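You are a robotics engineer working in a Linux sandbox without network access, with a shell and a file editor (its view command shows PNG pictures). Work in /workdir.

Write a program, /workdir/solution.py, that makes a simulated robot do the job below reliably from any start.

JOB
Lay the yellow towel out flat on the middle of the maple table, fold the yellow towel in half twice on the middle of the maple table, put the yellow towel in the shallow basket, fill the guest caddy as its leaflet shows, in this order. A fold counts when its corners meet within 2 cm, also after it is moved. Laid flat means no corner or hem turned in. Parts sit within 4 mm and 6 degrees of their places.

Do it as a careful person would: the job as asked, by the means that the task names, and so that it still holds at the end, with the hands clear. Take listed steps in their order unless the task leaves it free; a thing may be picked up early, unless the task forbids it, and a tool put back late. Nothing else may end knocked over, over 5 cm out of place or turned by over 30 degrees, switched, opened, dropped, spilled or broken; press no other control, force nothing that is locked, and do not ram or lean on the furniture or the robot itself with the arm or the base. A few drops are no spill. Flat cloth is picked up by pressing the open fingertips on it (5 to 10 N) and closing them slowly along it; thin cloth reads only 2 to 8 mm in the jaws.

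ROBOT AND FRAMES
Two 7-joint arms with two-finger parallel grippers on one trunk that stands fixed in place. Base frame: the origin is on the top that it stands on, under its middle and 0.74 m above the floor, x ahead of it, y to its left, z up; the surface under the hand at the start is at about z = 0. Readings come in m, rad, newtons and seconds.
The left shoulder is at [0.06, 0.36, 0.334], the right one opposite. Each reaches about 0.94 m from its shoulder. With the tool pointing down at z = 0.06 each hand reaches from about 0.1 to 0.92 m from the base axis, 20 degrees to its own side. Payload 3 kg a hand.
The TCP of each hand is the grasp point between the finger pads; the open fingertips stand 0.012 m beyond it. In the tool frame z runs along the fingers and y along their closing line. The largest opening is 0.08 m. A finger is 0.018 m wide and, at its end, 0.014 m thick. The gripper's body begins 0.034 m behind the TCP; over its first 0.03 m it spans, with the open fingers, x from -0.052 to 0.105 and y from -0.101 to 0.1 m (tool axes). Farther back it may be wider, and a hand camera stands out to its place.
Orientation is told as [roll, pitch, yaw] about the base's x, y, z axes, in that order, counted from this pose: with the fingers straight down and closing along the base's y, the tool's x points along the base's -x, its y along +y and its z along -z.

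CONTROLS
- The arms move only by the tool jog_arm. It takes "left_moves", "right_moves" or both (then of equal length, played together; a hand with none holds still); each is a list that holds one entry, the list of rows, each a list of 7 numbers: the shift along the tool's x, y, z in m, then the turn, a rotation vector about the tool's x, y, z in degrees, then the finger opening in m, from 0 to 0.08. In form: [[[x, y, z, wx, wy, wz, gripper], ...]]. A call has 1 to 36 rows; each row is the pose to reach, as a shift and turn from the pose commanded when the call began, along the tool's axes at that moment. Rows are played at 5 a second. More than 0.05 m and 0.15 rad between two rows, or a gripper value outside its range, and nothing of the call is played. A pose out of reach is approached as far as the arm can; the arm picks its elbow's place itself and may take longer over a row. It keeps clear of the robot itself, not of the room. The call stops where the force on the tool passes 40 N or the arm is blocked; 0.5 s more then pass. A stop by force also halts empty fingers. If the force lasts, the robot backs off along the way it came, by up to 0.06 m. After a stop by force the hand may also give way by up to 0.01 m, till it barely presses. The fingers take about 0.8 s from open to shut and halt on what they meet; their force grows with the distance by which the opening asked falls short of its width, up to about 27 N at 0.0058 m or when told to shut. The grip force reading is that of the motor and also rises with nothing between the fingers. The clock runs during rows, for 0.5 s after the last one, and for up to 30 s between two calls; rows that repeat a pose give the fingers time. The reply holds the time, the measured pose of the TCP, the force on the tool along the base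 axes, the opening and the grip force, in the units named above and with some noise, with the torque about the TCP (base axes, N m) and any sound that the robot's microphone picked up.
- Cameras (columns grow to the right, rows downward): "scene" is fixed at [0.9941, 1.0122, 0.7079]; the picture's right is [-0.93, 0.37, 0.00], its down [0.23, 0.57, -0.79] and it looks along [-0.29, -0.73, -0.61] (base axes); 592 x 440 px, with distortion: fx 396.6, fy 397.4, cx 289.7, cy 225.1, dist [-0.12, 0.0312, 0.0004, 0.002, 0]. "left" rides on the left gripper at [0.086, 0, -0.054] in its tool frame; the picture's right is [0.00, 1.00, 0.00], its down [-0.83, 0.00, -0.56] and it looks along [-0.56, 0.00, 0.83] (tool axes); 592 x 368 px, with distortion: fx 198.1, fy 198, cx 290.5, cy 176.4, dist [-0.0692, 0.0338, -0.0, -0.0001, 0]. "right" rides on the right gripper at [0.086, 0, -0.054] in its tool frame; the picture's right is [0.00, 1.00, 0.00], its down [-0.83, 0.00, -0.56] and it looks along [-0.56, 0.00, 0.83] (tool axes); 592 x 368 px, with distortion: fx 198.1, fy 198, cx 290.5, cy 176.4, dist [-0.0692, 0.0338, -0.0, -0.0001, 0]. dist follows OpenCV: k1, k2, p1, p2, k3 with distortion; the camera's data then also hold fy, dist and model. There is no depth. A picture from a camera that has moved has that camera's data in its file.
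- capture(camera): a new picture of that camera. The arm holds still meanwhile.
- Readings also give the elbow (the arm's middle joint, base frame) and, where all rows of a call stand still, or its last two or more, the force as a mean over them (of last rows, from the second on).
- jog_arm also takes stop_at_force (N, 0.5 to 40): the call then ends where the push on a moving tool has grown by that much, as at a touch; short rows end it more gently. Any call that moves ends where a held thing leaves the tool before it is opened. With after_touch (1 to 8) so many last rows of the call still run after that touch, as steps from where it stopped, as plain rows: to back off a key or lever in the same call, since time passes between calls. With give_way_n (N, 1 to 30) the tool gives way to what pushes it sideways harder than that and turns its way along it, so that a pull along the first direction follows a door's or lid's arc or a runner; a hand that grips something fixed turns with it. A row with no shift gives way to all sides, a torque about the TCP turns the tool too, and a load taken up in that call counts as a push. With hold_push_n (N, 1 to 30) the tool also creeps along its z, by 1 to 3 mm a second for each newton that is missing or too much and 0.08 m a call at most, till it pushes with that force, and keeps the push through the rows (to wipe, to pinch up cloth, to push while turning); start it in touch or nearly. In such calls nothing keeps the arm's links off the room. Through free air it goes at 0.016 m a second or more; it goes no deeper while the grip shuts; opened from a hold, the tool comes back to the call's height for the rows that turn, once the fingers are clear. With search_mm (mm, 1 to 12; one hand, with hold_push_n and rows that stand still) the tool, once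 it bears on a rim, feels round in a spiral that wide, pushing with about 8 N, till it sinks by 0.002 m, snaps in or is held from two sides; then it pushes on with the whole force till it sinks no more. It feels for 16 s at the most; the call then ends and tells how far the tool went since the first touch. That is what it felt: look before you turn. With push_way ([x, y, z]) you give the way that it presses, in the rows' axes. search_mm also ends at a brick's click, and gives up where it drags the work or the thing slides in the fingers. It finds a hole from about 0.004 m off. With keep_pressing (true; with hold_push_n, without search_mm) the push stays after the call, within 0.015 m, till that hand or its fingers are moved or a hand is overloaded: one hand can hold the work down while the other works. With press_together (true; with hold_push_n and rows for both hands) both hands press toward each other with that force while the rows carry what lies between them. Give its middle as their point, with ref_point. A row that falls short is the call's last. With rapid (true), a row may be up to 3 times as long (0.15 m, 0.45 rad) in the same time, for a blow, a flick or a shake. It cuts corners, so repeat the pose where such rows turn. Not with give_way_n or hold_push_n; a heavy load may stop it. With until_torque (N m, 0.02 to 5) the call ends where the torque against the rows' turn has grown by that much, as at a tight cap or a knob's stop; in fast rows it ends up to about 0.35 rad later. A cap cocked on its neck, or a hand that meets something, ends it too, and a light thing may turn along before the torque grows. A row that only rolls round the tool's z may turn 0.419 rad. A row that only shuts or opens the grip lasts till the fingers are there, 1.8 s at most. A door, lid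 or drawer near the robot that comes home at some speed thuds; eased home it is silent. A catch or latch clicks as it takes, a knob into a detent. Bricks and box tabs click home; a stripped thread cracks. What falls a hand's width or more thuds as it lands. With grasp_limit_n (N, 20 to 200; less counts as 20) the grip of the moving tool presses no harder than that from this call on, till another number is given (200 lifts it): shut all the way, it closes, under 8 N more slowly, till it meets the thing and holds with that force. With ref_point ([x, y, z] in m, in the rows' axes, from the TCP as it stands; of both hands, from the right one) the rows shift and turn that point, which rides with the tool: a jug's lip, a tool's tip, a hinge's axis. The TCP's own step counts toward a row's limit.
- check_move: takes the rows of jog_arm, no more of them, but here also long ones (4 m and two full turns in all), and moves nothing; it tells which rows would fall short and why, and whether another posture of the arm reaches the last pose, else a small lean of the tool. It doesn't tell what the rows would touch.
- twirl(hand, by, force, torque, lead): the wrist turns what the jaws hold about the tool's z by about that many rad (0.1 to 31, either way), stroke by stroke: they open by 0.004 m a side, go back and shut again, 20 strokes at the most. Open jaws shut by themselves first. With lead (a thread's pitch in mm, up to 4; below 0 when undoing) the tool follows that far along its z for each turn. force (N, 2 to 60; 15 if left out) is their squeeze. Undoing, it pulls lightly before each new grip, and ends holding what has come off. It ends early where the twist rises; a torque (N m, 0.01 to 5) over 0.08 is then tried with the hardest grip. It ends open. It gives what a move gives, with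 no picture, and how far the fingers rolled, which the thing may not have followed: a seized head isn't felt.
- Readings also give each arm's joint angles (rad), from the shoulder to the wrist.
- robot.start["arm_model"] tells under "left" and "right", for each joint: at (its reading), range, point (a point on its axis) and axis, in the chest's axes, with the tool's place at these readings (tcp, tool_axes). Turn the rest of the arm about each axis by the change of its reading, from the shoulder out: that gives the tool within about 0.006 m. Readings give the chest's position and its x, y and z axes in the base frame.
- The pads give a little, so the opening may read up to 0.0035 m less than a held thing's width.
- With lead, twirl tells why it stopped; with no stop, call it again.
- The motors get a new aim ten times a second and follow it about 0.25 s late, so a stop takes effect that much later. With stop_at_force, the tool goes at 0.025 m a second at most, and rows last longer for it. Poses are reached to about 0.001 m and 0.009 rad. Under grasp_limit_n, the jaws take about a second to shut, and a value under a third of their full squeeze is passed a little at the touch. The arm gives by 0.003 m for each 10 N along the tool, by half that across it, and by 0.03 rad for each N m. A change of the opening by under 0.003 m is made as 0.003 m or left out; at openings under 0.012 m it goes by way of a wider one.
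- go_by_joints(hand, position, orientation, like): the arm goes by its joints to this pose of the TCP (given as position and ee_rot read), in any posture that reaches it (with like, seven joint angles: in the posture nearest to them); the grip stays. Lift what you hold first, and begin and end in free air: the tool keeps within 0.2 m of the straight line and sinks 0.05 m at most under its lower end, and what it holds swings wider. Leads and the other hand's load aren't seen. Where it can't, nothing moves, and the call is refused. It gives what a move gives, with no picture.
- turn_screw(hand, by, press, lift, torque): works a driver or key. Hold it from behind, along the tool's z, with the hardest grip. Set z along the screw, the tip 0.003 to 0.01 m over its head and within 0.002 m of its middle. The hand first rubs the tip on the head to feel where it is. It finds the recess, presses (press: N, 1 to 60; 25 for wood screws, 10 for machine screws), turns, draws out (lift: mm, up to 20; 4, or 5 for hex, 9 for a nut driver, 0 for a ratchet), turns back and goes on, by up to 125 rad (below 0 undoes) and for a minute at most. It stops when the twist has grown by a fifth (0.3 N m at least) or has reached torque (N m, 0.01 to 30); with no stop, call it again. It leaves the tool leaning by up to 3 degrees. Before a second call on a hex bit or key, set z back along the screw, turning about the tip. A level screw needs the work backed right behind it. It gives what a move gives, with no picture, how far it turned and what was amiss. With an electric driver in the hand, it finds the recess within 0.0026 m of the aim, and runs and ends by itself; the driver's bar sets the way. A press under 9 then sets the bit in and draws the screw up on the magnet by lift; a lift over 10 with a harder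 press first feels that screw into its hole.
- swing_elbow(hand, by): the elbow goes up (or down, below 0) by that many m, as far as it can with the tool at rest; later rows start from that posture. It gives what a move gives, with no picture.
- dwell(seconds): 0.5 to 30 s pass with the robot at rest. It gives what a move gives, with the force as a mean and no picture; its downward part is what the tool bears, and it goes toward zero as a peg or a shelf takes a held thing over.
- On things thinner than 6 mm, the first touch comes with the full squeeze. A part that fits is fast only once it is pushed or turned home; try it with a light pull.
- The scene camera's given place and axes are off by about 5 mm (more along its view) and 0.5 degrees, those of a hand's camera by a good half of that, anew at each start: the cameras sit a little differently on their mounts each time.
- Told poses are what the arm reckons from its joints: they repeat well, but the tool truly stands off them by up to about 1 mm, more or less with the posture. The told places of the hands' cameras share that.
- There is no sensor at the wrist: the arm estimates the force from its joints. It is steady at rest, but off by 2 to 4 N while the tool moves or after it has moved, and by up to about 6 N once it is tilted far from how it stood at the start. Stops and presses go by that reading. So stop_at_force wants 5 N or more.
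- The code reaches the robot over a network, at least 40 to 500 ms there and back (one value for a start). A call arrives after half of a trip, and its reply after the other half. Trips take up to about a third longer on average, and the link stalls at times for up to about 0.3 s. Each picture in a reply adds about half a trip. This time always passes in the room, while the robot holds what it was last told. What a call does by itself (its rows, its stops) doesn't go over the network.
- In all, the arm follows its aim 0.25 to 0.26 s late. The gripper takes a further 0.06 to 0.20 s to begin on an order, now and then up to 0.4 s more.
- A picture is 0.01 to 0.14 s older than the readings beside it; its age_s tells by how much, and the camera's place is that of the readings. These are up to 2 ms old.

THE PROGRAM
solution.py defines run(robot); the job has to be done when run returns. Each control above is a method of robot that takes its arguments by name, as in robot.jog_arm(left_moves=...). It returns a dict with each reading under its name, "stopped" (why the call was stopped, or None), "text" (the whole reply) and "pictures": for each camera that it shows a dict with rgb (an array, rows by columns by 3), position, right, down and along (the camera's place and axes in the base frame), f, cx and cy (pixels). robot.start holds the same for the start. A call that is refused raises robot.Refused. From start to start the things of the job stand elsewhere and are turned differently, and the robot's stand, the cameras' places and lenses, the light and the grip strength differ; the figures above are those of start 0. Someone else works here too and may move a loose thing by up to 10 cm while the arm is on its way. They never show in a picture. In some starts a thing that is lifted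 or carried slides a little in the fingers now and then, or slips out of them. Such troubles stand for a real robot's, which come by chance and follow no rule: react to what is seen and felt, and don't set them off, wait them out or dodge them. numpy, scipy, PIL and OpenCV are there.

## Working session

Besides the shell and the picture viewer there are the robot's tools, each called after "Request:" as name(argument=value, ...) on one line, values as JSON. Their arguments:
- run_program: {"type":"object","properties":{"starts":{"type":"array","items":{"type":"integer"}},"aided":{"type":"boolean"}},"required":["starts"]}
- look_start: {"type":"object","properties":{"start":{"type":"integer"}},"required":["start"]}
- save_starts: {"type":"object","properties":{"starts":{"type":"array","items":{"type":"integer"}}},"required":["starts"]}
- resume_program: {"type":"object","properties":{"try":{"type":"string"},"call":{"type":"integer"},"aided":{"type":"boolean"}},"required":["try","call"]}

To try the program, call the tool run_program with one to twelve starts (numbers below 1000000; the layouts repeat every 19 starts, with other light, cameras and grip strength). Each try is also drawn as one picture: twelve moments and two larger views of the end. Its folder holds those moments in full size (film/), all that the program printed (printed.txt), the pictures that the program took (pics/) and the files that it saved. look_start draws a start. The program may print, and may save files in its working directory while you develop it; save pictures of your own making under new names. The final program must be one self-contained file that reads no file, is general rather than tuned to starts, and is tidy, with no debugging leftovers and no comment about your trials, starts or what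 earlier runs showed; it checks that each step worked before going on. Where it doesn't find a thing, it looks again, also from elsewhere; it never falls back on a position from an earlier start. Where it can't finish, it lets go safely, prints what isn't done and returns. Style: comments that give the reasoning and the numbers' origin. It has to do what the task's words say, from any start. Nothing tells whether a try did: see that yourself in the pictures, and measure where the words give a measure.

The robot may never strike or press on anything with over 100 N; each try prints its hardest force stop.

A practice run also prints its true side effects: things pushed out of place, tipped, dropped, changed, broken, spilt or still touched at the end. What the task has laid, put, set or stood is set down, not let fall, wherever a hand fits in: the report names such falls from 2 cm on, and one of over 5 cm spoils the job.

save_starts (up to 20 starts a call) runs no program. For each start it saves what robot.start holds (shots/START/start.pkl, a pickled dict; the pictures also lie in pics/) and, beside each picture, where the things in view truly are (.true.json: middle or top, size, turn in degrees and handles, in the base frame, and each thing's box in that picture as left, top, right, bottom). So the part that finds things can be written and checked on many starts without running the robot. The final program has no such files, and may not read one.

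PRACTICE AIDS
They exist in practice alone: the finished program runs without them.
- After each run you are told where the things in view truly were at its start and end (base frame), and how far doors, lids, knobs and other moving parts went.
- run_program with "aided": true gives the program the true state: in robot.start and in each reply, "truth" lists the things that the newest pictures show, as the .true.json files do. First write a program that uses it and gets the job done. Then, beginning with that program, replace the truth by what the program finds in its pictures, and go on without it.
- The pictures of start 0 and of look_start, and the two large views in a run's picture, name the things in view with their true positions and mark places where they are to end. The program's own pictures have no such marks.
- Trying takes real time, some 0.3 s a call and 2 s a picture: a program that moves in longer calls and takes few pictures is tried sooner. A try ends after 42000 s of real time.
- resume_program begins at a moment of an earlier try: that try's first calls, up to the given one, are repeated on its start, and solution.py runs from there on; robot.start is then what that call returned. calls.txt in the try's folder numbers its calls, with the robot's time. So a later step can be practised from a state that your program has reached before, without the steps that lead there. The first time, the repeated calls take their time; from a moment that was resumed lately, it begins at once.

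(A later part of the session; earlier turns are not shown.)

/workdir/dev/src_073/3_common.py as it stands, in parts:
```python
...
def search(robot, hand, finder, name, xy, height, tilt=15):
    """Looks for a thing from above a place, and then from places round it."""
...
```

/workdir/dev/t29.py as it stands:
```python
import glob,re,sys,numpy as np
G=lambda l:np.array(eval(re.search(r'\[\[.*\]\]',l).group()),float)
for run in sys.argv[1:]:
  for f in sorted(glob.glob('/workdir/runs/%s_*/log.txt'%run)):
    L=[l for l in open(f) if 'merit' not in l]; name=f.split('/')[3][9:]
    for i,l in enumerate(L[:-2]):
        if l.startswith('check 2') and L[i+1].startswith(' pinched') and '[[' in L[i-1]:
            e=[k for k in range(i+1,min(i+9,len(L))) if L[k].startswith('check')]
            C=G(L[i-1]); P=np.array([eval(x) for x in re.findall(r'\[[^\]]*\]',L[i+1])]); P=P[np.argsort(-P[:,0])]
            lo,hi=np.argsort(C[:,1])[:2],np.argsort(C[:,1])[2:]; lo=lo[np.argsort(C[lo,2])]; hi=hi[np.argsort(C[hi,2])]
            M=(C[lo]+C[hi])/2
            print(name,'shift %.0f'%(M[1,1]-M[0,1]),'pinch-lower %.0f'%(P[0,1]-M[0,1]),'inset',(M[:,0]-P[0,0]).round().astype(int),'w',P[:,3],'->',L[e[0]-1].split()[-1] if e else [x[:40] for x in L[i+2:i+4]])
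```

```bash
cd /workdir; ls runs | tail -15; for d in runs/073_*; do echo "== $d"; grep "^S \|^smooth\|^check 4\|^END" $d/log.txt | cut -c1-170; done
```

```text
072_start909
072_start910
072_start911
073_start1001
073_start1002
073_start1003
073_start1005
073_start1006
073_start1007
073_start1008
073_start1009
073_start1011
073_start1012
073_start1013
073_start1018
== runs/073_start1001
check 4 [-0.8,2.4] 7.492 [0.65,0.152] 88.82
check 4 [0.018,0.227] 7.604 [0.65,0.152] 89.13
S start out -16  -4   4   1 | along   7   1  -1   5 | z   3   5   9  19 | gap 21 | in 294 150 tcp 302.8 w 40.0 46.1 open 0.28 t=318
S pinch out -17  -3   3  -2 | along   3   0   0   4 | z   2   8  13  25 | gap 20 | in  98  63 tcp 24.8 w 20.5 18.1 open 0.18 t=334
S hang  out -10  -3   3  11 | along   5  -1   1  -2 | z  77  59  64  73 | gap 22 | in  99  19 tcp 143.6 w 16.7 17.8 open 0.12 t=336
S down  out -18   0   0  -5 | along   6   0   0  -1 | z  11  13  19  35 | gap 19 | in 102  67 tcp 37.8 w 17.1 16.9 open 0.18 t=342
S open  out -19   0   0  -3 | along   5   0   0   1 | z  11  12  18  28 | gap 20 | in 101 100 tcp 115.0 w 80.0 80.0 open 0.24 t=347
smooth [2.0,-3.5] 8.07 [18.1,-1.0]
END t=601/975  [[442,449,11],[448,466,13],[447,465,19],[444,462,28]] 0.26 GAP4 18
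== runs/073_start1002
check 4 [-0.2,4.1] 7.607 [0.65,0.226] 90.75
check 4 [-0.023,0.177] 7.962 [0.65,0.226] 90.86
S start out -16  -2   2  -6 | along   4   0   0  12 | z   3   7  12  20 | gap 18 | in 281 159 tcp 303.1 w 40.1 46.4 open 0.28 t=411
S pinch out -13  -2   2 -12 | along   3   0   0   7 | z   3  12  17  33 | gap 15 | in  94  65 tcp 26.7 w 18.8 18.2 open 0.17 t=429
S hang  out -18  -3   3  15 | along  -5   1  -1  11 | z  62  56  63  84 | gap 37 | in  91  21 tcp 144.5 w 18.5 16.8 open 0.11 t=431
S down  out -18   0   0 -16 | along   2   1  -1   9 | z  11  13  19  35 | gap 19 | in  94  72 tcp 39.4 w 18.2 16.6 open 0.17 t=437
S open  out -18   0   0 -14 | along   3   1  -1   9 | z  11  11  18  29 | gap 19 | in  93 105 tcp 116.4 w 79.6 80.0 open 0.23 t=442
smooth [5.6,-23.2] 14.58 [-2.8,-5.1]
S pat   out -18   0   0 -14 | along   2   1  -1   9 | z  11  11  18  29 | gap 18 | in  95  78 tcp 116.0 w 80.0 46.0 open 0.27 t=488
smooth [2.8,1.9] 13.53 [-2.4,-14.4]
END t=716/1273  [[377,623,11],[376,605,11],[369,609,29],[379,623,18]] 0.27 GAP4 18
== runs/073_start1003
check 4 [2.5,4.5] 8.897 [0.649,-0.151] 89.99
check 4 [-0.116,0.164] 7.513 [0.649,-0.151] 90.17
S start out -12  -3   3   1 | along  -1   0   0   7 | z   3   7  13  19 | gap 16 | in -30 151 tcp 302.5 w 40.0 46.4 open 0.28 t=299
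S pinch out  -9  -2   2  -3 | along  -2   0   0   8 | z   3  13  21  29 | gap 12 | in  94  56 tcp 26.9 w 19.4 18.0 open 0.16 t=320
S hang  out -13  -2   2  14 | along  -5   0   0  12 | z  66  69  74  84 | gap 33 | in  93  18 tcp 142.8 w 16.8 17.7 open 0.11 t=322
S down  out  -7  -2   2  -1 | along  -7   2  -2   9 | z  11  17  22  30 | gap 17 | in  97  56 tcp 40.0 w 16.8 17.1 open 0.16 t=327
S open  out  -8  -2   2   0 | along  -7   1  -1   8 | z  11  16  21  27 | gap 17 | in  97  90 tcp 117.5 w 79.5 80.0 open 0.24 t=332
smooth [2.0,-13.6] 13.4 [-2.8,12.9]
S pat   out  -7  -2   2   0 | along  -7   2  -2   9 | z  11  16  21  27 | gap 17 | in  94  84 tcp 116.3 w 80.0 46.1 open 0.26 t=373
smooth [-0.301,-1.924] 8.015 [-1.6,15.7]
END t=587/984  [[409,130,16],[418,134,11],[402,129,27],[412,126,21]] 0.26 GAP4 17
== runs/073_start1005
check 4 [2.4,5.9] 9.403 [0.623,0.137] 89.7
check 4 [-0.321,0.321] 9.153 [0.623,0.137] 89.83
S start out -12  -2   2  -6 | along   1   1  -1   1 | z   3   7  12  20 | gap 14 | in 298 141 tcp 302.6 w 40.0 46.4 open 0.27 t=368
S pinch out  -9  -1   1 -11 | along   0   0   0   1 | z   3   9  14  24 | gap 12 | in 100  67 tcp 25.6 w 16.6 17.3 open 0.16 t=380
S hang  out -12  -6   6  15 | along  -1  -1   1   2 | z  52  58  64  83 | gap 27 | in  98  13 tcp 143.3 w 16.0 16.6 open 0.10 t=382
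S down  out  -5   1  -1 -15 | along  -3  -1   1   3 | z  11  16  22  31 | gap 16 | in 101  69 tcp 39.4 w 16.0 16.6 open 0.16 t=388
S open  out  -5   0   0 -13 | along  -3  -1   1   4 | z  11  16  22  28 | gap 14 | in 101 101 tcp 116.2 w 79.7 80.0 open 0.23 t=393
smooth [7.7,-14.0] 20.03 [13.5,11.0]
S pat   out  -5   0   0 -13 | along  -3  -1   1   2 | z  11  16  22  29 | gap 13 | in 102  76 tcp 116.1 w 80.0 45.8 open 0.25 t=438
smooth [5.5,-10.1] 10.91 [14.1,13.0]
S pat   out  -5   0   0 -14 | along  -3  -1   1   2 | z  11  16  22  29 | gap 14 | in 103  80 tcp 115.6 w 80.0 45.8 open 0.26 t=453
smooth [4.7,-5.9] 12.71 [14.8,15.0]
END t=652/1131  [[553,336,11],[552,331,16],[553,330,22],[562,341,29]] 0.26 GAP4 14
== runs/073_start1006
check 4 [2.6,5.6] 7.049 [0.634,0.144] 89.39
check 4 [0.029,0.152] 7.348 [0.633,0.144] 89.78
S start out -18  -2   2  -3 | along   2  -1   1   6 | z   3   7  13  20 | gap 20 | in 295 146 tcp 302.4 w 39.9 46.2 open 0.27 t=350
S pinch out -17  -1   1 -11 | along   1  -1   1   5 | z   3  10  16  25 | gap 18 | in  96  64 tcp 26.3 w 14.3 15.5 open 0.17 t=365
S hang  out -16  -3   3  11 | along  -7  -1   1  13 | z  52  52  54  78 | gap 33 | in  89   9 tcp 142.7 w 13.9 15.1 open 0.10 t=367
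S down  out  -8  -2   2 -16 | along  -5   1  -1   8 | z  11  17  23  28 | gap 20 | in  96  70 tcp 39.6 w 13.7 14.6 open 0.17 t=373
S open  out  -7  -1   1 -11 | along  -5   1  -1   9 | z  11  17  23  27 | gap 16 | in  95 102 tcp 117.7 w 79.7 79.7 open 0.23 t=378
smooth [7.1,-23.5] 11.42 [-0.3,-7.8]
S pat   out  -8  -1   1 -12 | along  -5   1  -1   9 | z  11  17  23  27 | gap 16 | in  98  72 tcp 115.9 w 79.9 45.6 open 0.24 t=426
smooth [7.1,-18.4] 11.26 [-0.2,-7.8]
S pat   out  -7  -1   1 -12 | along  -5   1  -1   9 | z  11  17  23  27 | gap 16 | in  98  76 tcp 116.1 w 79.9 45.6 open 0.24 t=442
smooth [7.0,-17.6] 11.33 [0.3,-7.7]
smooth [7.0,-17.6] 11.25 [0.3,-8.1]
S pat   out  -7  -1   1 -12 | along  -5   1  -1   9 | z  11  17  23  27 | gap 16 | in  97  77 tcp 115.5 w 79.9 45.6 open 0.24 t=469
smooth [7.1,-17.5] 11.33 [0.5,-8.2]
S pat   out  -8  -1   1 -13 | along  -5   1  -1   9 | z  11  17  23  27 | gap 17 | in  97  78 tcp 115.7 w 79.9 45.6 open 0.24 t=484
smooth [7.5,-17.1] 11.26 [0.5,-8.0]
== runs/073_start1007
check 4 [0.0,3.2] 6.9 [0.648,0.143] 90.27
check 4 [0.074,-0.339] 7.01 [0.649,0.143] 90.45
S start out -16   0   0   1 | along   6   0   0   8 | z   3   3   9  16 | gap 18 | in 272 156 tcp 302.9 w 40.3 45.8 open 0.28 t=318
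S pinch out -16   0   0  -7 | along   5  -2   2   5 | z   3   5  12  23 | gap 18 | in  96  68 tcp 26.3 w 18.5 17.4 open 0.18 t=335
S hang  out -12  -5   5  26 | along   8   0   0   5 | z  50  53  61  77 | gap 38 | in  94   4 tcp 144.6 w 17.2 16.1 open 0.11 t=337
S down  out   1   2  -2 -10 | along   9   1  -1   4 | z  11  17  23  30 | gap 13 | in  97  70 tcp 40.2 w 17.2 15.9 open 0.18 t=343
S open  out   0   2  -2  -9 | along   9   1  -1   4 | z  11  17  23  30 | gap 11 | in  97 101 tcp 117.2 w 80.0 80.0 open 0.22 t=348
smooth [2.8,-32.3] 24.28 [3.7,-1.7]
S pat   out  -1   1  -1 -10 | along  10   1  -1   4 | z  11  16  22  30 | gap 12 | in  99  64 tcp 118.4 w 79.8 45.9 open 0.23 t=402
smooth [2.5,-30.0] 21.8 [3.0,-1.0]
S pat   out  -1   1  -1 -10 | along  10   1  -1   4 | z  11  16  22  29 | gap 11 | in  99  66 tcp 118.9 w 79.8 45.9 open 0.23 t=420
smooth [2.2,-30.4] 20.89 [2.4,-0.9]
smooth [2.3,-29.4] 21.11 [2.7,-0.4]
S pat   out  -1   1  -1  -9 | along   9   1  -1   4 | z  11  16  22  29 | gap 11 | in  98  67 tcp 119.1 w 79.8 45.9 open 0.23 t=449
smooth [1.7,-29.6] 21.67 [2.0,-0.5]
S pat   out   0   1  -1  -9 | along  10   1  -1   4 | z  11  16  22  29 | gap 11 | in  97  66 tcp 118.5 w 79.8 45.9 open 0.23 t=467
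smooth [1.4,-30.3] 22.64 [-0.035,0.332]
check 4 [0.2,2.4] 6.583 [0.648,0.142] 90.06
check 4 [0.501,0.278] 7.086 [0.648,0.142] 90.27
S start out -18  -2   2  -1 | along   7   0   0   8 | z   3   3   8  17 | gap 21 | in 270 156 tcp 302.5 w 40.3 45.6 open 0.28 t=874
S pinch out -19  -2   2  -4 | along   5  -1   1   4 | z   3   3   8  22 | gap 21 | in  96  67 tcp 26.0 w 18.7 17.8 open 0.19 t=889
S hang  out  -5  -3   3  25 | along  13  -1   1   4 | z  53  49  57  76 | gap 31 | in  92  10 tcp 143.3 w 15.3 16.3 open 0.12 t=892
S down  out  46   0   0 -10 | along -18  -1   1   7 | z  24  16  21  28 | gap 62 | in  94  69 tcp 40.0 w 15.5 16.3 open 0.21 t=898
== runs/073_start1008
check 4 [-0.4,3.0] 6.928 [0.647,0.232] 89.96
check 4 [-0.231,0.182] 6.803 [0.647,0.232] 90.01
S start out -13  -3   3  -2 | along   4  -1   1   9 | z   3   5  11  17 | gap 16 | in 291 152 tcp 303.2 w 40.3 45.8 open 0.28 t=485
S pinch out -11  -2   2 -11 | along   4   0   0  11 | z   4   8  17  27 | gap 16 | in  90  67 tcp 27.1 w 18.5 17.5 open 0.17 t=504
S hang  out -29  -4   4  21 | along  -2   1  -1  17 | z  64  59  66  88 | gap 53 | in  86  13 tcp 145.6 w 16.8 17.3 open 0.12 t=506
S down  out -56  -1   1 -12 | along -19   1  -1  14 | z   9  11  24  31 | gap 60 | in  91  69 tcp 40.1 w 16.6 17.0 open 0.16 t=512
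S open  out -56  -1   1 -11 | along -20   1  -1  13 | z  11  11  17  26 | gap 60 | in  90 102 tcp 116.1 w 79.9 79.4 open 0.25 t=517
smooth [6.7,-13.1] 8.622 [5.8,-18.0]
S pat   out -58  -1   1 -12 | along -22   1  -1  12 | z  11  11  17  25 | gap 62 | in  92  91 tcp 115.7 w 79.9 45.6 open 0.27 t=565
smooth [4.5,-1.4] 11.98 [4.3,-22.3]
END t=852/1470  [[410,588,25],[426,598,17],[423,596,11],[433,536,11]] 0.27 GAP4 62
== runs/073_start1009
check 4 [2.9,5.0] 7.627 [0.633,0.243] 89.13
check 4 [-0.363,0.384] 7.762 [0.633,0.243] 89.54
S start out -20  -1   1  -5 | along   5  -3   3   9 | z   3   4   9  20 | gap 21 | in 293 148 tcp 303.7 w 39.5 46.0 open 0.27 t=552
S pinch out -20   0   0 -11 | along   3  -3   3   7 | z   3   3   8  24 | gap 20 | in  94  69 tcp 26.5 w 18.2 18.2 open 0.17 t=568
S hang  out -10  -4   4  33 | along   5  -3   3   9 | z  65  54  60  82 | gap 43 | in  90   2 tcp 144.2 w 17.9 17.5 open 0.10 t=570
S down  out -22   0   0 -15 | along   3  -2   2   9 | z  11  11  16  30 | gap 22 | in  92  72 tcp 39.1 w 17.9 16.7 open 0.17 t=575
S open  out -21   0   0 -12 | along   3  -2   2   8 | z  11  11  16  27 | gap 21 | in  91 103 tcp 116.2 w 79.8 80.2 open 0.27 t=580
smooth [3.4,5.7] 16.38 [12.0,-13.0]
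END t=788/1502  [[382,632,11],[383,654,11],[379,653,16],[375,639,27]] 0.27 GAP4 22
== runs/073_start1011
check 4 [-1.6,3.6] 7.555 [0.65,0.182] 90.84
check 4 [0.099,0.224] 6.76 [0.651,0.182] 90.83
S start out -12  -8   8   7 | along   5   1  -1   6 | z   3   7   9  18 | gap 21 | in 284 153 tcp 303.0 w 39.5 45.8 open 0.27 t=317
S pinch out -12  -7   7   3 | along   4   1  -1  -1 | z   3   8  11  28 | gap 20 | in  95  65 tcp 25.8 w 17.1 16.4 open 0.18 t=330
S hang  out -11  -4   4  28 | along   1   0   0   0 | z  48  61  56  70 | gap 40 | in  90  12 tcp 143.2 w 15.7 15.7 open 0.12 t=332
S down  out  21  -6   6   3 | along  -2   0   0   0 | z  13  17  22  34 | gap 28 | in  94  65 tcp 39.2 w 15.7 15.4 open 0.19 t=338
S open  out  21  -5   5   5 | along  -2   0   0   3 | z  12  16  21  30 | gap 26 | in  92 100 tcp 116.3 w 80.1 79.8 open 0.25 t=343
smooth [5.3,-15.7] 11.45 [3.2,2.7]
S pat   out  21  -6   6   5 | along   1   0   0   3 | z  12  16  21  30 | gap 27 | in 100  63 tcp 117.0 w 79.4 45.8 open 0.25 t=383
smooth [5.3,-15.3] 9.242 [2.6,2.6]
S pat   out  21  -6   6   6 | along   1   0   0   3 | z  12  16  21  30 | gap 27 | in 100  62 tcp 115.6 w 79.4 45.8 open 0.25 t=397
smooth [5.9,-15.4] 10.33 [3.1,2.6]
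smooth [5.9,-15.5] 10.7 [2.9,2.5]
S pat   out  21  -6   6   6 | along   1   0   0   3 | z  12  16  21  30 | gap 27 | in 101  62 tcp 115.8 w 79.4 45.8 open 0.25 t=422
smooth [6.1,-15.1] 11.13 [2.9,2.4]
S pat   out  21  -6   6   6 | along   1   0   0   3 | z  12  16  21  30 | gap 27 | in 101  63 tcp 115.4 w 79.4 45.8 open 0.25 t=435
smooth [6.1,-15.0] 10.6 [2.7,2.7]
== runs/073_start1012
check 4 [-0.4,4.1] 7.09 [0.653,0.242] 89.86
check 4 [0.019,-0.137] 7.204 [0.652,0.242] 90.02
S start out -14  -4   4  -2 | along   3  -1   1   7 | z   3   6  10  19 | gap 18 | in 283 155 tcp 302.2 w 39.9 46.5 open 0.26 t=516
S pinch out -12  -3   3 -10 | along   0  -1   1   5 | z   3   9  14  28 | gap 15 | in  96  65 tcp 25.8 w 18.6 20.3 open 0.17 t=529
S hang  out -19  -3   3  20 | along   2   0   0  11 | z  54  59  63  89 | gap 40 | in  92  18 tcp 142.7 w 18.1 18.4 open 0.11 t=530
S down  out  -2  -1   1 -16 | along   2  -1   1  13 | z  11  17  22  30 | gap 21 | in  93  72 tcp 38.1 w 17.8 18.4 open 0.17 t=536
S open  out  -2  -2   2 -14 | along   2  -1   1  11 | z  11  17  22  28 | gap 19 | in  91 103 tcp 116.9 w 80.0 80.0 open 0.23 t=541
smooth [9.6,-22.4] 14.62 [7.0,-0.5]
S pat   out  -2  -1   1 -14 | along   2  -1   1  11 | z  11  17  22  28 | gap 18 | in  94  75 tcp 118.9 w 80.0 46.0 open 0.24 t=584
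smooth [8.8,-21.5] 14 [6.8,-0.4]
S pat   out  -2  -2   2 -14 | along   2  -1   1  11 | z  11  17  22  28 | gap 19 | in  95  76 tcp 116.4 w 80.0 46.0 open 0.23 t=600
smooth [9.2,-21.4] 13.55 [6.8,0.7]
smooth [9.2,-21.2] 13.34 [7.1,0.5]
S pat   out  -3  -1   1 -15 | along   1  -2   2  11 | z  11  17  22  28 | gap 19 | in  94  75 tcp 119.2 w 80.0 46.0 open 0.23 t=623
smooth [9.2,-21.0] 13.43 [7.6,0.7]
S pat   out  -3  -1   1 -15 | along   2  -1   1  11 | z  11  17  22  28 | gap 19 | in  94  76 tcp 119.5 w 80.0 46.0 open 0.23 t=637
smooth [9.0,-21.3] 13.16 [7.7,1.2]
== runs/073_start1013
check 4 [-0.6,2.7] 7.061 [0.647,0.044] 88.72
check 4 [-0.001,-0.542] 6.755 [0.647,0.044] 88.63
S start out -13  -3   3  -1 | along   4   1  -1   6 | z   3   6  12  19 | gap 16 | in 296 147 tcp 302.8 w 40.1 46.5 open 0.28 t=483
S pinch out  -9  -1   1 -14 | along   2   1  -1   5 | z   4  10  18  29 | gap 16 | in  96  64 tcp 25.1 w 17.9 17.4 open 0.16 t=496
S hang  out -10  -4   4  12 | along   0   0   0  13 | z  53  54  59  83 | gap 25 | in  90  18 tcp 142.6 w 17.1 16.8 open 0.11 t=498
S down  out  -7   0   0 -19 | along   4   0   0  13 | z  11  15  22  30 | gap 23 | in  90  73 tcp 38.1 w 16.7 16.5 open 0.17 t=504
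S open  out  -7  -1   1 -14 | along   4   0   0  12 | z  11  15  22  28 | gap 19 | in  91 104 tcp 115.6 w 80.0 80.0 open 0.23 t=509
smooth [5.2,-22.5] 15.11 [-0.5,3.1]
S pat   out  -8   0   0 -14 | along   3   0   0  10 | z  11  15  22  28 | gap 18 | in  94  72 tcp 116.0 w 79.5 46.0 open 0.25 t=557
smooth [3.2,-12.4] 14.97 [-0.8,5.8]
S pat   out  -9  -1   1 -14 | along   4   0   0  10 | z  11  14  22  28 | gap 18 | in  97  77 tcp 115.7 w 79.5 46.0 open 0.25 t=572
smooth [3.3,-6.8] 15.55 [-0.4,7.2]
END t=782/1378  [[642,371,28],[635,354,22],[635,356,14],[637,365,11]] 0.25 GAP4 18
== runs/073_start1018
check 4 [1.1,2.4] 5.916 [0.64,0.232] 87.4
check 4 [0.035,-0.082] 6.16 [0.64,0.232] 87.37
S start out -28   0   0  -2 | along  11  -1   1   8 | z   3   3  10  15 | gap 30 | in 294 142 tcp 303.2 w 40.0 46.4 open 0.27 t=587
S pinch out -26  -1   1  -5 | along  10  -1   1   9 | z   3   3  15  24 | gap 29 | in  93  64 tcp 25.3 w 20.9 20.5 open 0.18 t=604
S hang  out -14  -3   3   8 | along   9   0   0  13 | z  77  58  62  83 | gap 23 | in  90  17 tcp 145.2 w 19.4 18.7 open 0.11 t=607
S down  out -25   0   0 -14 | along   7   0   0  11 | z  11  13  22  30 | gap 26 | in  92  72 tcp 39.1 w 19.4 18.4 open 0.17 t=613
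S open  out -25   0   0 -12 | along   7  -1   1  11 | z  11  12  20  25 | gap 26 | in  92 102 tcp 121.8 w 79.9 79.6 open 0.20 t=619
smooth [7.2,-35.1] 11.66 [-2.2,-2.4]
S pat   out -25   0   0 -13 | along   6   0   0  11 | z  11  12  20  25 | gap 26 | in  95  63 tcp 116.1 w 79.9 45.7 open 0.22 t=672
smooth [6.6,-23.8] 12.02 [-2.5,-3.5]
S pat   out -25   0   0 -13 | along   6   0   0  11 | z  11  12  20  25 | gap 26 | in  95  70 tcp 115.8 w 79.9 45.7 open 0.22 t=692
smooth [6.3,-22.3] 11.76 [-2.5,-4.1]
smooth [6.5,-22.2] 11.31 [-2.5,-4.1]
S pat   out -25   0   0 -14 | along   6   0   0  10 | z  11  12  20  25 | gap 26 | in  95  72 tcp 115.5 w 79.9 45.7 open 0.23 t=725
smooth [6.3,-21.8] 11.45 [-2.3,-4.5]
S pat   out -25   0   0 -14 | along   6   0   0  10 | z  11  12  20  25 | gap 26 | in  95  72 tcp 114.7 w 79.9 45.7 open 0.23 t=746
smooth [6.2,-21.4] 11.87 [-2.3,-5.0]
```

```bash
cd /workdir; nproc; cat dev/t26.py; ls runs/073_start1007 runs/073_start1007/pics | head -30; ls runs/073_start1007/pics | wc -l; python3 dev/t24.py 073 2>/dev/null | head -30; python3 dev/t29.py 073 2>/dev/null | head -30
```

```text
2
exec(open('/workdir/dev/mock.py').read())
import re
def note(*a): pass
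# the picture before each check line, rectified, with true corners
tiles=[]
for spec in sys.argv[2:]:
    d='/workdir/runs/'+spec
    pics=sorted(glob.glob(d+'/pics/*.png'),key=lambda p:int(os.path.basename(p).split('_')[0]))[3:]
    L=[l for l in open(d+'/log.txt') if 'merit' not in l]
    pairs=[pics[i-1] for i,p in enumerate(pics) if 'scene' in p]
    k=-1; last=None
    for i,l in enumerate(L):
        if re.match(r'\w+ t=\d+/',l): k+=1
        if l.startswith('check') and l.split()[1] in sys.argv[1]:
            w=l.split(); c=np.array(eval(w[4])); C=np.array(eval(re.search(r'\[\[.*\]\]',L[i-1]).group()))/1000
            if last is not None and np.abs(C-last).max()<.004: continue
            last=C
            P=Picture(load(pairs[k-1]),np.zeros(6)); H=.15 if w[1]!='1' else .225; res=H/140
            U,V=np.meshgrid(np.arange(-H,H,res),np.arange(-H,H,res))
            im=P.read(P.rgb[...,::-1].copy(),at(c+np.stack([V,U],-1),.005*int(w[1])))[0].copy()
            im=cv2.convertScaleAbs(im,alpha=170/np.median(im[100:180,100:180,1]))
            for n,q in enumerate(C[np.argsort(C[:,2])]): cv2.circle(im,tuple(((q[:2]-c)[::-1]/res+140).astype(int).tolist()),2,[(255,0,0),(0,160,0),(0,0,255),(0,0,0)][n],-1)
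            cv2.putText(im,'%s %s %s'%(spec[-3:],w[2],w[3]),(1,12),0,.42,(0,0,255),1); tiles.append(im)
cv2.imwrite('/workdir/v/a.png',grid(tiles,5))
runs/073_start1007:
calls.txt
film
film.png
log.txt
pics
printed.txt
solution.py

runs/073_start1007/pics:
000_left.json
000_left.png
000_right.json
000_right.png
000_scene.json
000_scene.png
003_left.json
003_left.png
006_left.json
006_left.png
007_left.json
007_left.png
009_left.json
009_left.png
012_right.json
012_right.png
014_right.json
014_right.png
017_left.json
017_left.png
240
1001 2 [7,1] [3,0] [-1  6] f6
1001   4   out -16  -4   4   1  along   7   1  -1   5  gap 21 [-1  2] f7
1002 2 [3,0] [9,2] [0 5] f5
1002   4   out -16  -2   2  -6  along   4   0   0  12  gap 18 [0 4] f8
1003 2 [2,0] [7,-1] [1 5] f6
1003   4   out -13  -3   3   2  along  -1   0   0   7  gap 16 [2 4] f9
1005 2 [1,4] [3,4] [2 4] f10
1005 2 [1,3] [4,6] [-3  2] f7
1005   4   out -12  -2   2  -6  along   1   1  -1   1  gap 14 [2 6] f9
1006 2 [0,-3] [5,-1] [0 6] f6
1006 2 [0,-1] [6,-3] [-4  2] f6
1006   4   out -18  -2   2  -3  along   2  -1   1   6  gap 20 [3 6] f7
1007 2 [7,-1] [5,-1] [0 6] f5
1007   4   out -16   0   0   1  along   6   0   0   8  gap 18 [0 3] f7
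1007 2 [8,-2] [2,-3] [1 4] f5
1007   4   out -18  -2   2  -1  along   7   0   0   8  gap 21 [0 2] f7
1008 2 [6,0] [3,-2] [-1  6] f5
1008   4   out -14  -2   2  -3  along   4  -1   1   9  gap 16 [0 3] f7
1009 2 [2,3] [4,1] [-1  5] f5
1009 2 [4,1] [4,2] [-5  2] f7
1009   4   out -20  -1   1  -5  along   5  -3   3   9  gap 21 [3 5] f8
1011 2 [5,0] [4,-2] [-1  5] f6
1011   4   out -12  -8   8   7  along   5   1  -1   6  gap 21 [-2  4] f8
1012 2 [4,-2] [1,0] [-3  5] f7
1012   4   out -15  -3   3  -3  along   3  -1   1   7  gap 18 [0 4] f7
1013 2 [9,2] [3,2] [1 5] f6
1013   4   out -13  -3   3  -1  along   4   1  -1   6  gap 16 [-1  3] f7
1018 2 [3,-2] [4,-1] [2 5] f5
1018 2 [3,-1] [5,-3] [-2  3] f5
1018   4   out -28   0   0  -2  along  11  -1   1   8  gap 30 [1 2] f6
1001 shift 0 pinch-lower -2 inset [14 18] w [9.2 8.5] -> 21
1002 shift 1 pinch-lower -2 inset [11 17] w [8.9 8.6] -> 18
1003 shift -0 pinch-lower -0 inset [16 21] w [8.4 7.8] -> 16
1005 shift 4 pinch-lower 0 inset [15 17] w [10.6  7.7] -> [4,6]
1005 shift 4 pinch-lower -0 inset [14 17] w [9. 9.] -> 14
1006 shift -2 pinch-lower -3 inset [16 19] w [6.7 8.1] -> [6,-3]
1006 shift -2 pinch-lower -6 inset [16 19] w [9.7 8.8] -> 20
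1007 shift -1 pinch-lower -1 inset [14 20] w [9.4 8.8] -> 18
1007 shift -2 pinch-lower -2 inset [14 19] w [9.2 8.5] -> 21
1008 shift -1 pinch-lower -1 inset [15 19] w [8.9 8.9] -> 16
1009 shift 2 pinch-lower 2 inset [15 18] w [6.5 8.7] -> [4,2]
1009 shift 2 pinch-lower 3 inset [17 21] w [8.7 9.1] -> 21
1011 shift -1 pinch-lower -0 inset [15 19] w [8.8 8. ] -> 21
1012 shift -1 pinch-lower -3 inset [12 14] w [9.2 8.5] -> 18
1013 shift 2 pinch-lower 1 inset [14 20] w [8.3 9.4] -> 16
1018 shift -2 pinch-lower -2 inset [17 20] w [6.8 8.6] -> [5,-3]
1018 shift -2 pinch-lower -1 inset [17 21] w [13.  10.1] -> 30
```

```bash
cd /workdir; tail -32 runs/073_start1011/log.txt | cut -c1-220; grep -n capture runs/073_start1007/calls.txt | awk '$0~/ 3[5-9][0-9]\.| 4[0-2][0-9]\./' | cut -c1-100 | head -20
```

```text
SHORT stopped in row 3 (left hand): the held thing left the tool; the commanded pose is now the measured one [0.6,0.188,0.078,0.602,0.187,0.146] [0.6,0.5,-0.3,2.1,0.2,0.5,-1.2]
Trouble: stopped in row 3 (left hand): the held thing left the tool; the commanded pose is now the measured one. 
look t=613/1238 a0.38 305x150@580,318,88 f43 [[567,367,3],[555,452,3],[603,205,3],[604,142,4]] 0.38 
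 pinched m2 [604.3,191.8,18.2,0.0,-180.1]
Trouble: a pinch came up empty. 
look t=633/1279 a0.38 300x157@579,306,89 f43 [[569,354,3],[567,441,3],[606,196,3],[606,133,4]] 0.38 
 pinched m3 [596.5,186.3,18.0,4.6,-166.0]
 hangs 0.3918
look t=664/1345 a0.48 362x148@557,320,98 f48 [[535,425,3],[464,122,18],[653,156,3],[558,540,4]] 0.49 
 pinched m1 [498.8,151.7,17.2,7.7,-134.7]
 hangs 0.4449
trailed t=695/1416 a1.04 1281x88@612,747,85 f95 [[608,219,8],[529,472,205],[539,459,5],[528,106,3]] 0.4 
 pinched m1 [516.8,147.5,15.7,6.3,103.3]
 taut 0.3349 0.3669 0.4449 0.0024 0.0035
look t=728/1507 a0.54 409x193@601,282,89 f109 [[649,134,3],[687,499,10],[446,367,5],[712,68,7]] 0.53 
 hem -5.561 [0.622,0.082] [0.451,0.366] True True
 pinched m1 [483.8,339.0,16.6,7.0,30.4] [628.5,121.5,20.9,5.9,31.7]
 taut 0.2233 0.2943 0.39 0.0042 0.0056
Trouble: the towel is not to be seen. 
Trouble: the towel is not to be seen. 
Trouble: the towel is not to be seen. 
Trouble: the towel is not to be seen. 
Trouble: the towel is not to be seen. 
Trouble: the towel is not to be seen. 
Trouble: the towel is not to be seen. 
Trouble: the towel is not to be seen. 
Trouble: the towel is not to be seen. 
Trouble: the towel is not to be seen. 
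Trouble: the towel is not to be seen. 
Trouble: the towel is not to be seen. 
Trouble: the towel is not to be seen. 
TIME UP
174:174 353.3 s capture
176:176 355.6 s capture
178:178 358.5 s capture
189:189 383.4 s capture
191:191 387.4 s capture
192:192 387.8 s capture
195:195 393.4 s capture
196:196 393.8 s capture
202:202 402.1 s capture
205:205 405.9 s capture
206:206 406.3 s capture
209:209 411.1 s capture
210:210 411.5 s capture
216:216 419.8 s capture
219:219 423.5 s capture
220:220 423.9 s capture
223:223 428.7 s capture
224:224 429.1 s capture
```

```bash
cd /workdir; ls runs/073_start1011/pics/*.png | tail -75 | head -30 | xargs -n1 basename | tr '\n' ' '; grep -n " 7[2-7][0-9]\.[0-9] s" runs/073_start1011/calls.txt | cut -c1-60 | tr '\n' ';'; python3 - <<'E'
import cv2,numpy as np,glob
d='/workdir/runs/073_start1007/pics/'
ims=[cv2.imread(f) for n in (189,191,192,195,196) for f in glob.glob(d+'%03d_*.png'%n)]
out=[]
for im in ims:
    if im.shape[0]==368: out.append(cv2.resize(im[20:240,150:450],None,fx=2,fy=2,interpolation=cv2.INTER_CUBIC))
    else: out.append(cv2.resize(im[100:320,50:350],None,fx=2,fy=2,interpolation=cv2.INTER_CUBIC))
out=out[1:5]
cv2.imwrite('/workdir/v/a.png',np.vstack([np.hstack(out[:2]),np.hstack(out[2:4])]))
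E
```

```text
392_scene.png 403_right.png 409_left.png 410_scene.png 421_right.png 424_right.png 425_scene.png 439_left.png 440_scene.png 456_left.png 459_left.png 461_left.png 463_left.png 465_left.png 467_left.png 469_left.png 471_left.png 473_left.png 475_left.png 477_left.png 479_left.png 481_left.png 483_left.png 485_left.png 487_left.png 489_left.png 491_left.png 493_left.png 496_left.png 498_left.png 400:400 720.6 s jog_arm;401:401 723.0 s jog_arm;402:402 724.4 s jog_arm;403:403 725.7 s jog_arm;404:404 728.1 s jog_arm;405:405 728.2 s capture;406:406 728.4 s capture;407:407 730.5 s jog_arm;408:408 732.9 s jog_arm;409:409 734.2 s jog_arm;410:410 735.8 s jog_arm;411:411 744.1 s jog_arm;412:412 745.1 s jog_arm;413:413 751.7 s jog_arm;414:414 753.1 s jog_arm;415:415 755.1 s jog_arm;416:416 757.5 s jog_arm;417:417 761.7 s jog_arm;418:418 763.1 s jog_arm;419:419 764.7 s jog_arm;420:420 767.1 s jog_arm;421:421 767.2 s capture;422:422 771.5 s go_by_joints;423:423 772.2 s jog_arm;424:424 772.4 s capture;425:425 774.4 s jog_arm;426:426 774.5 s capture;427:427 776.2 s jog_arm;428:428 776.3 s capture;429:429 778.5 s jog_arm;430:430 778.6 s capture;Traceback (most recent call last):
  File "<stdin>", line 9, in <module>
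    return _nx.concatenate(arrs, 1, dtype=dtype, casting=casting)
           ~~~~~~~~~~~~~~~^^^^^^^^^^^^^^^^^^^^^^^^^^^^^^^^^^^^^^^
ValueError: need at least one array to concatenate
```

View /workdir/v/a.png

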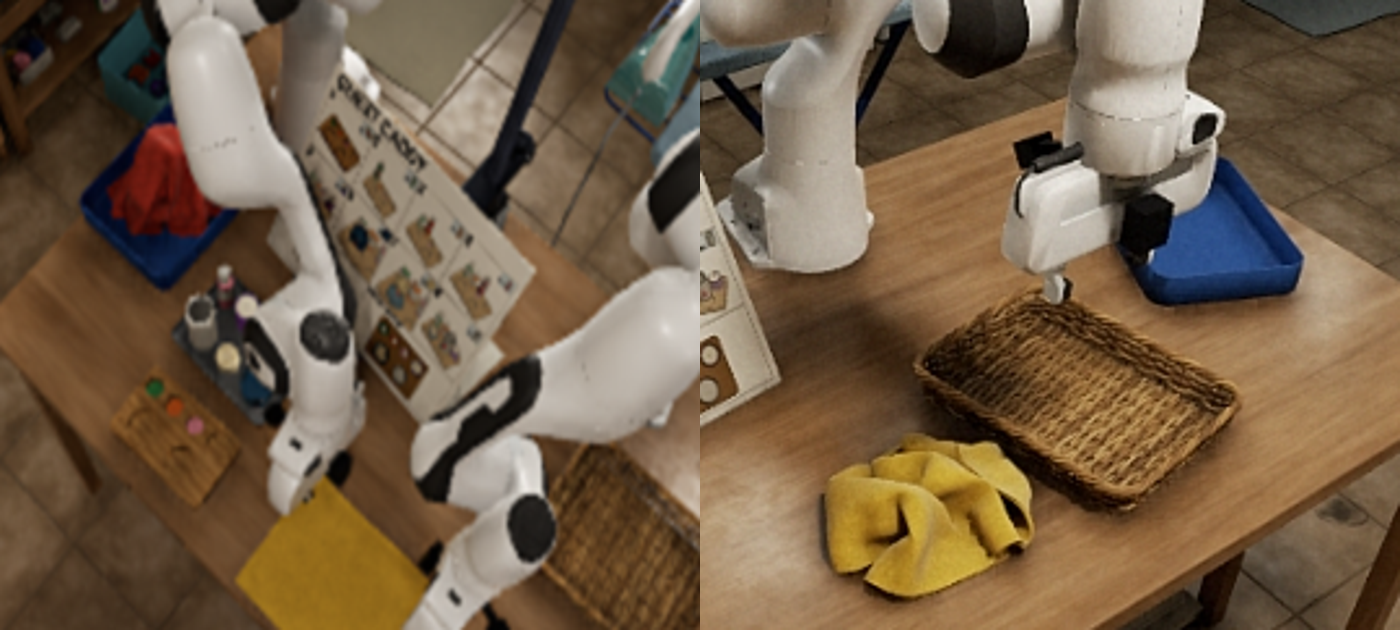

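```bash
cd /workdir; ls runs/073_start1007/pics/*.png | xargs -n1 basename | tr '\n' ' ' | grep -o "1[6-9][0-9]_[a-z]*\|2[0-3][0-9]_[a-z]*" | tr '\n' ' '; python3 - <<'E'
import cv2,numpy as np,glob
def L(d,n): return cv2.imread(glob.glob('/workdir/runs/%s/pics/%03d_*.png'%(d,n))[0])
d='/workdir/runs/073_start1007/pics/'
ns=sorted(int(f.split('/')[-1][:3]) for f in glob.glob(d+'*left.png')); ns=[n for n in ns if 205<n<230]; print(ns)
out=[cv2.resize(L('073_start1007',n)[10:230,150:450],None,fx=2,fy=2,interpolation=cv2.INTER_CUBIC) for n in ns[:2]]
a=np.hstack(out)
b=np.hstack([cv2.resize(L('073_start1011',n)[:368],(600,373)) for n in (439,456)])
cv2.imwrite('/workdir/v/a.png',np.vstack([a,b]))
E
```

```text
160_left 161_scene 164_left 177_left 180_left 181_scene 184_left 185_scene 186_scene 192_scene 194_scene 197_scene 200_scene 203_left 205_left 207_left 219_left 222_left 223_scene 226_left 227_scene 233_scene 236_left 237_scene [207, 219, 222, 226]
```

View /workdir/v/a.png

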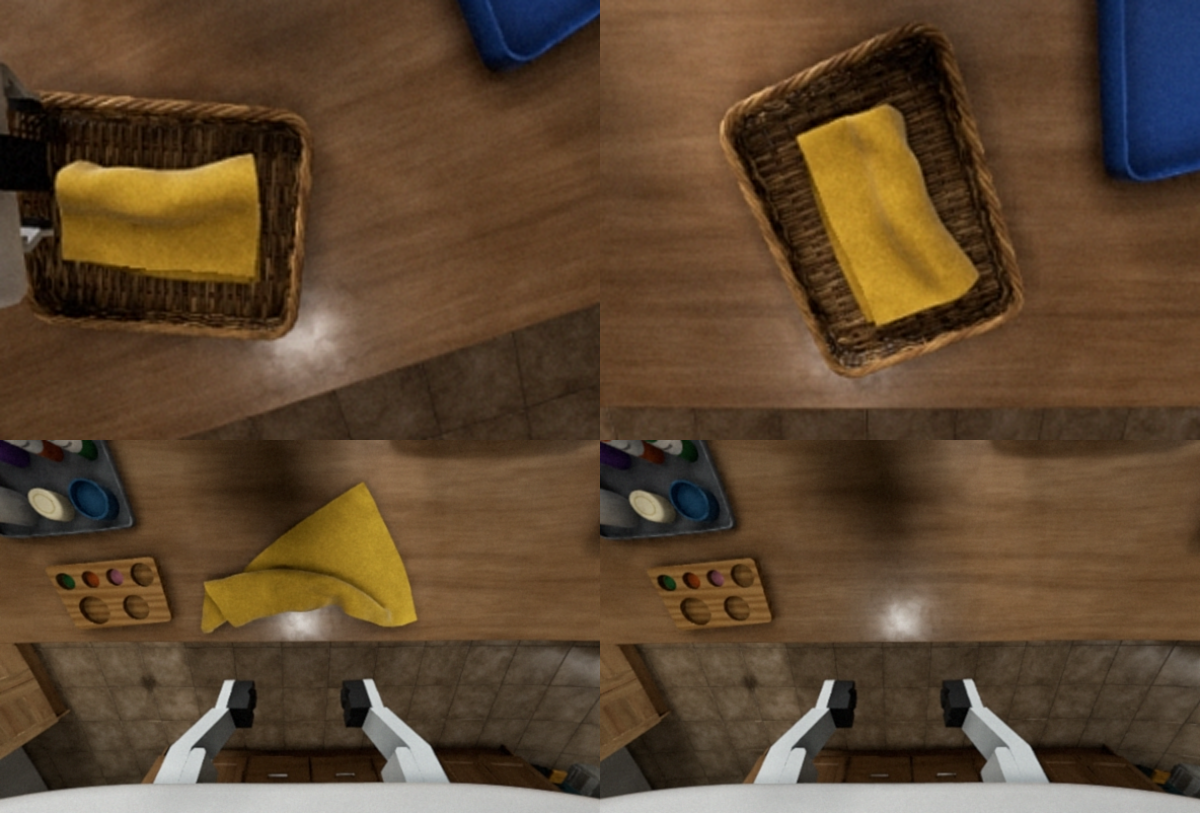

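```bash
cd /workdir; ls runs/073_start1011/film; cat runs/073_start1011/printed.txt | tail -20 | cut -c1-300; sed -n 405,421p runs/073_start1011/calls.txt | cut -c1-200; python3 - <<'E'
import cv2,glob,numpy as np
fs=sorted(glob.glob('/workdir/runs/073_start1011/film/*.png'))
ims=[cv2.resize(cv2.imread(f),(640,470)) for f in fs[-5:-1]]
cv2.imwrite('/workdir/v/a.png',np.vstack([np.hstack(ims[:2]),np.hstack(ims[2:])]))
E
```

```text
00_0s.png
01_68s.png
02_151s.png
03_300s.png
04_378s.png
05_405s.png
06_435s.png
07_503s.png
08_592s.png
09_695s.png
10_809s.png
11_901s.png
Trouble: the towel's corners no longer meet.
Trouble: the towel's corners no longer meet.
Trouble: the towel's corners no longer meet.
Trouble: a pinch came up empty.
Trouble: stopped in row 3 (left hand): the held thing left the tool; the commanded pose is now the measured one.
Trouble: a pinch came up empty.
Trouble: the towel is not to be seen.
Trouble: the towel is not to be seen.
Trouble: the towel is not to be seen.
Trouble: the towel is not to be seen.
Trouble: the towel is not to be seen.
Trouble: the towel is not to be seen.
Trouble: the towel is not to be seen.
Trouble: the towel is not to be seen.
Trouble: the towel is not to be seen.
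Trouble: the towel is not to be seen.
Trouble: the towel is not to be seen.
Trouble: the towel is not to be seen.
Trouble: the towel is not to be seen.
TIME UP
405 728.2 s capture
406 728.4 s capture
407 730.5 s jog_arm
408 732.9 s jog_arm
409 734.2 s jog_arm
410 735.8 s jog_arm
411 744.1 s jog_arm
412 745.1 s jog_arm
413 751.7 s jog_arm
414 753.1 s jog_arm
415 755.1 s jog_arm
416 757.5 s jog_arm
417 761.7 s jog_arm
418 763.1 s jog_arm
419 764.7 s jog_arm
420 767.1 s jog_arm
421 767.2 s capture
```

View /workdir/v/a.png

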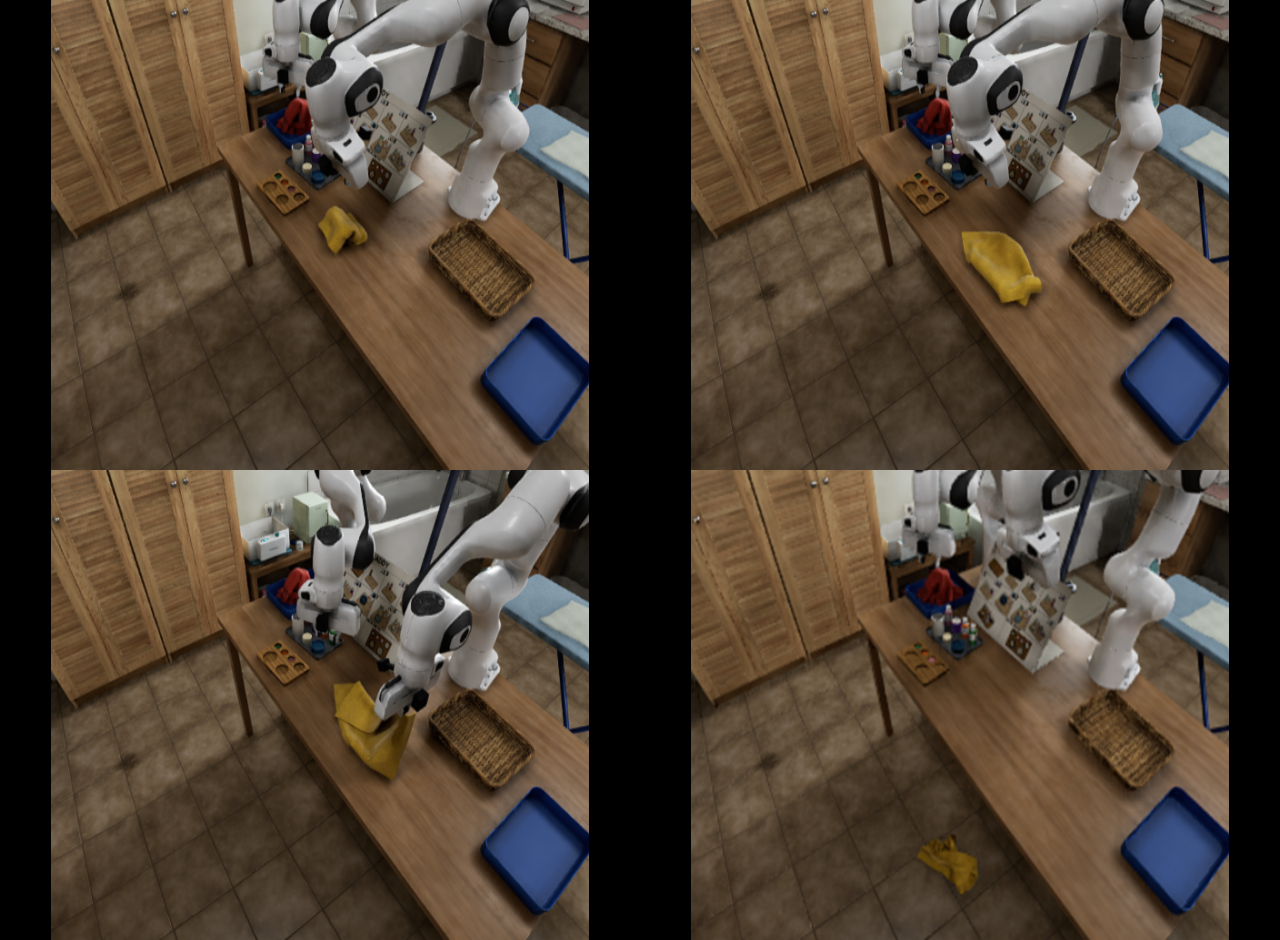

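```bash
cd /workdir; python3 - <<'E'
import glob,re,numpy as np
rows=[]
for f in sorted(glob.glob('runs/0[67]*_start*/log.txt')):
    L=[l for l in open(f) if 'merit' not in l]
    prev=None
    for i,l in enumerate(L):
        if l.startswith('look'): prev=l
        if l.startswith(' taut'):
            w=l.split(); kind='hem' if abs(float(w[3])-.39)<1e-6 else 'diag'
            nxt=next((m for m in L[i+1:] if m.startswith('look') or m.startswith('Trouble')),'')
            a0=re.search(r' a([\d.]+)',prev).group(1)
            m=re.search(r'\[\[.*\]\]',nxt)
            if m:
                C=np.array(eval(m.group())); rows.append((kind,float(w[2]),float(a0),float(nxt.split(']]')[1].split()[0]),C[:,0].max(),C[:,2].min(),f[5:18]))
            else: rows.append((kind,float(w[2]),float(a0),-1,-1,-1,f[5:18]+nxt[:50]))
for k in('hem','diag'):
    R=[r for r in rows if r[0]==k]; print(k,len(R),np.percentile([r[1] for r in R],[0,5,10,25,50,75,100]))
    for r in sorted(R,key=lambda r:r[1])[:14]: print('  ',r)
    print('  overhang:',[(r[1],r[2],int(r[4]),int(r[5])) for r in R if r[5]<0 or r[4]>742])
E
```

```text
hem 223 [0.2564  0.29512 0.30462 0.32075 0.3224  0.3241  0.3909 ]
   ('hem', 0.2564, 0.45, 0.58, np.int64(712), np.int64(3), '072_start902/')
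   ('hem', 0.2723, 0.59, 0.74, np.int64(713), np.int64(3), '072_start900/')
   ('hem', 0.2736, 0.45, 0.79, np.int64(764), np.int64(-13), '067_start611/')
   ('hem', 0.2759, 0.59, 0.76, np.int64(721), np.int64(3), '067_start605/')
   ('hem', 0.2767, 0.8, 0.9, np.int64(722), np.int64(3), '067_start611/')
   ('hem', 0.277, 0.58, 0.73, np.int64(720), np.int64(3), '067_start606/')
   ('hem', 0.2871, 0.5, 0.79, np.int64(683), np.int64(3), '073_start1009')
   ('hem', 0.2884, 0.83, 0.95, np.int64(711), np.int64(3), '067_start609/')
   ('hem', 0.2894, 0.75, 0.97, np.int64(705), np.int64(3), '072_start905/')
   ('hem', 0.2908, 0.49, 0.73, np.int64(708), np.int64(3), '071_start805/')
   ('hem', 0.2943, 0.54, -1, -1, -1, '073_start1011Trouble: the towel is not to be seen. \n')
   ('hem', 0.2948, 0.74, 0.96, np.int64(708), np.int64(3), '070_start702/')
   ('hem', 0.298, 0.55, -1, -1, -1, '072_start905/')
   ('hem', 0.2982, 0.79, 0.96, np.int64(711), np.int64(3), '073_start1013')
  overhang: [(0.3051, 0.59, 753, 3), (0.3102, 0.58, 744, 3), (0.3223, 0.77, -1, -1), (0.3212, 0.88, -1, -1), (0.2736, 0.45, 764, -13), (0.3359, 0.6, 758, -39), (0.336, 0.53, 754, -1), (0.3025, 0.82, -1, -1), (0.3275, 0.6, 758, -45), (0.3214, 0.61, 764, 4), (0.3257, 0.61, 762, -30), (0.3169, 0.58, 746, 3), (0.3202, 0.68, 756, -54), (0.3897, 0.49, 745, 2), (0.3296, 0.61, -1, -1), (0.298, 0.55, -1, -1), (0.3259, 0.61, 760, -54), (0.3209, 0.82, -1, -1), (0.3198, 0.6, 748, 1), (0.3289, 0.44, 786, -40), (0.3215, 0.87, -1, -1), (0.3085, 0.6, 751, 3), (0.2943, 0.54, -1, -1), (0.3618, 1.03, -1, -1), (0.3729, 0.54, -1, -1)]
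diag 123 [0.3669  0.38727 0.39732 0.4189  0.4383  0.45905 0.4875 ]
   ('diag', 0.3669, 0.48, 0.53, np.int64(712), np.int64(3), '073_start1011')
   ('diag', 0.3768, 0.41, 0.54, np.int64(675), np.int64(3), '072_start900/')
   ('diag', 0.3811, 0.49, 0.78, np.int64(710), np.int64(3), '073_start1012')
   ('diag', 0.3817, 0.29, 0.47, np.int64(680), np.int64(3), '072_start908/')
   ('diag', 0.3824, 0.28, 0.44, np.int64(705), np.int64(3), '070_start701/')
   ('diag', 0.3836, 0.31, 0.41, np.int64(742), np.int64(3), '073_start1012')
   ('diag', 0.3872, 0.3, 0.46, np.int64(707), np.int64(4), '070_start708/')
   ('diag', 0.3879, 0.4, 0.44, np.int64(704), np.int64(3), '072_start902/')
   ('diag', 0.3898, 0.38, 0.56, np.int64(730), np.int64(3), '067_start605/')
   ('diag', 0.3914, 0.78, 0.69, np.int64(743), np.int64(3), '070_start702/')
   ('diag', 0.3944, 0.25, 0.54, np.int64(720), np.int64(3), '072_start902/')
   ('diag', 0.3957, 0.78, 0.65, np.int64(695), np.int64(3), '072_start901/')
   ('diag', 0.3973, 0.55, 0.58, np.int64(685), np.int64(3), '067_start608/')
   ('diag', 0.3974, 0.41, 0.87, np.int64(717), np.int64(3), '070_start701/')
  overhang: [(0.4848, 0.46, 761, -30), (0.3978, 0.43, -1, -1), (0.4152, 0.3, 757, 0), (0.4562, 0.29, 765, -7), (0.4106, 0.3, 761, 3), (0.4263, 0.29, 762, 5), (0.4841, 0.25, 756, -19), (0.3999, 0.73, -1, -1), (0.4685, 0.29, 752, 3), (0.3914, 0.78, 743, 3), (0.4338, 0.29, 758, 3), (0.45, 0.52, 754, 1), (0.4335, 0.29, 760, 4), (0.4369, 0.29, 745, 3), (0.4443, 0.29, 753, 3), (0.4742, 0.29, 743, 3), (0.4793, 0.61, 754, 2), (0.4215, 0.29, 767, 3), (0.4694, 0.29, 749, 7), (0.4281, 0.29, 747, 3), (0.4234, 0.3, 753, 4), (0.4687, 0.47, 748, 3), (0.4322, 0.29, 761, -24), (0.4695, 0.29, 768, 3), (0.4846, 0.3, 745, 7), (0.4644, 0.4, 747, 3), (0.4431, 0.28, 760, 3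), (0.4182, 0.29, 757, 3), (0.4786, 0.3, 754, 1), (0.429, 0.29, 743, 4), (0.4226, 0.29, 751, 3)]
```

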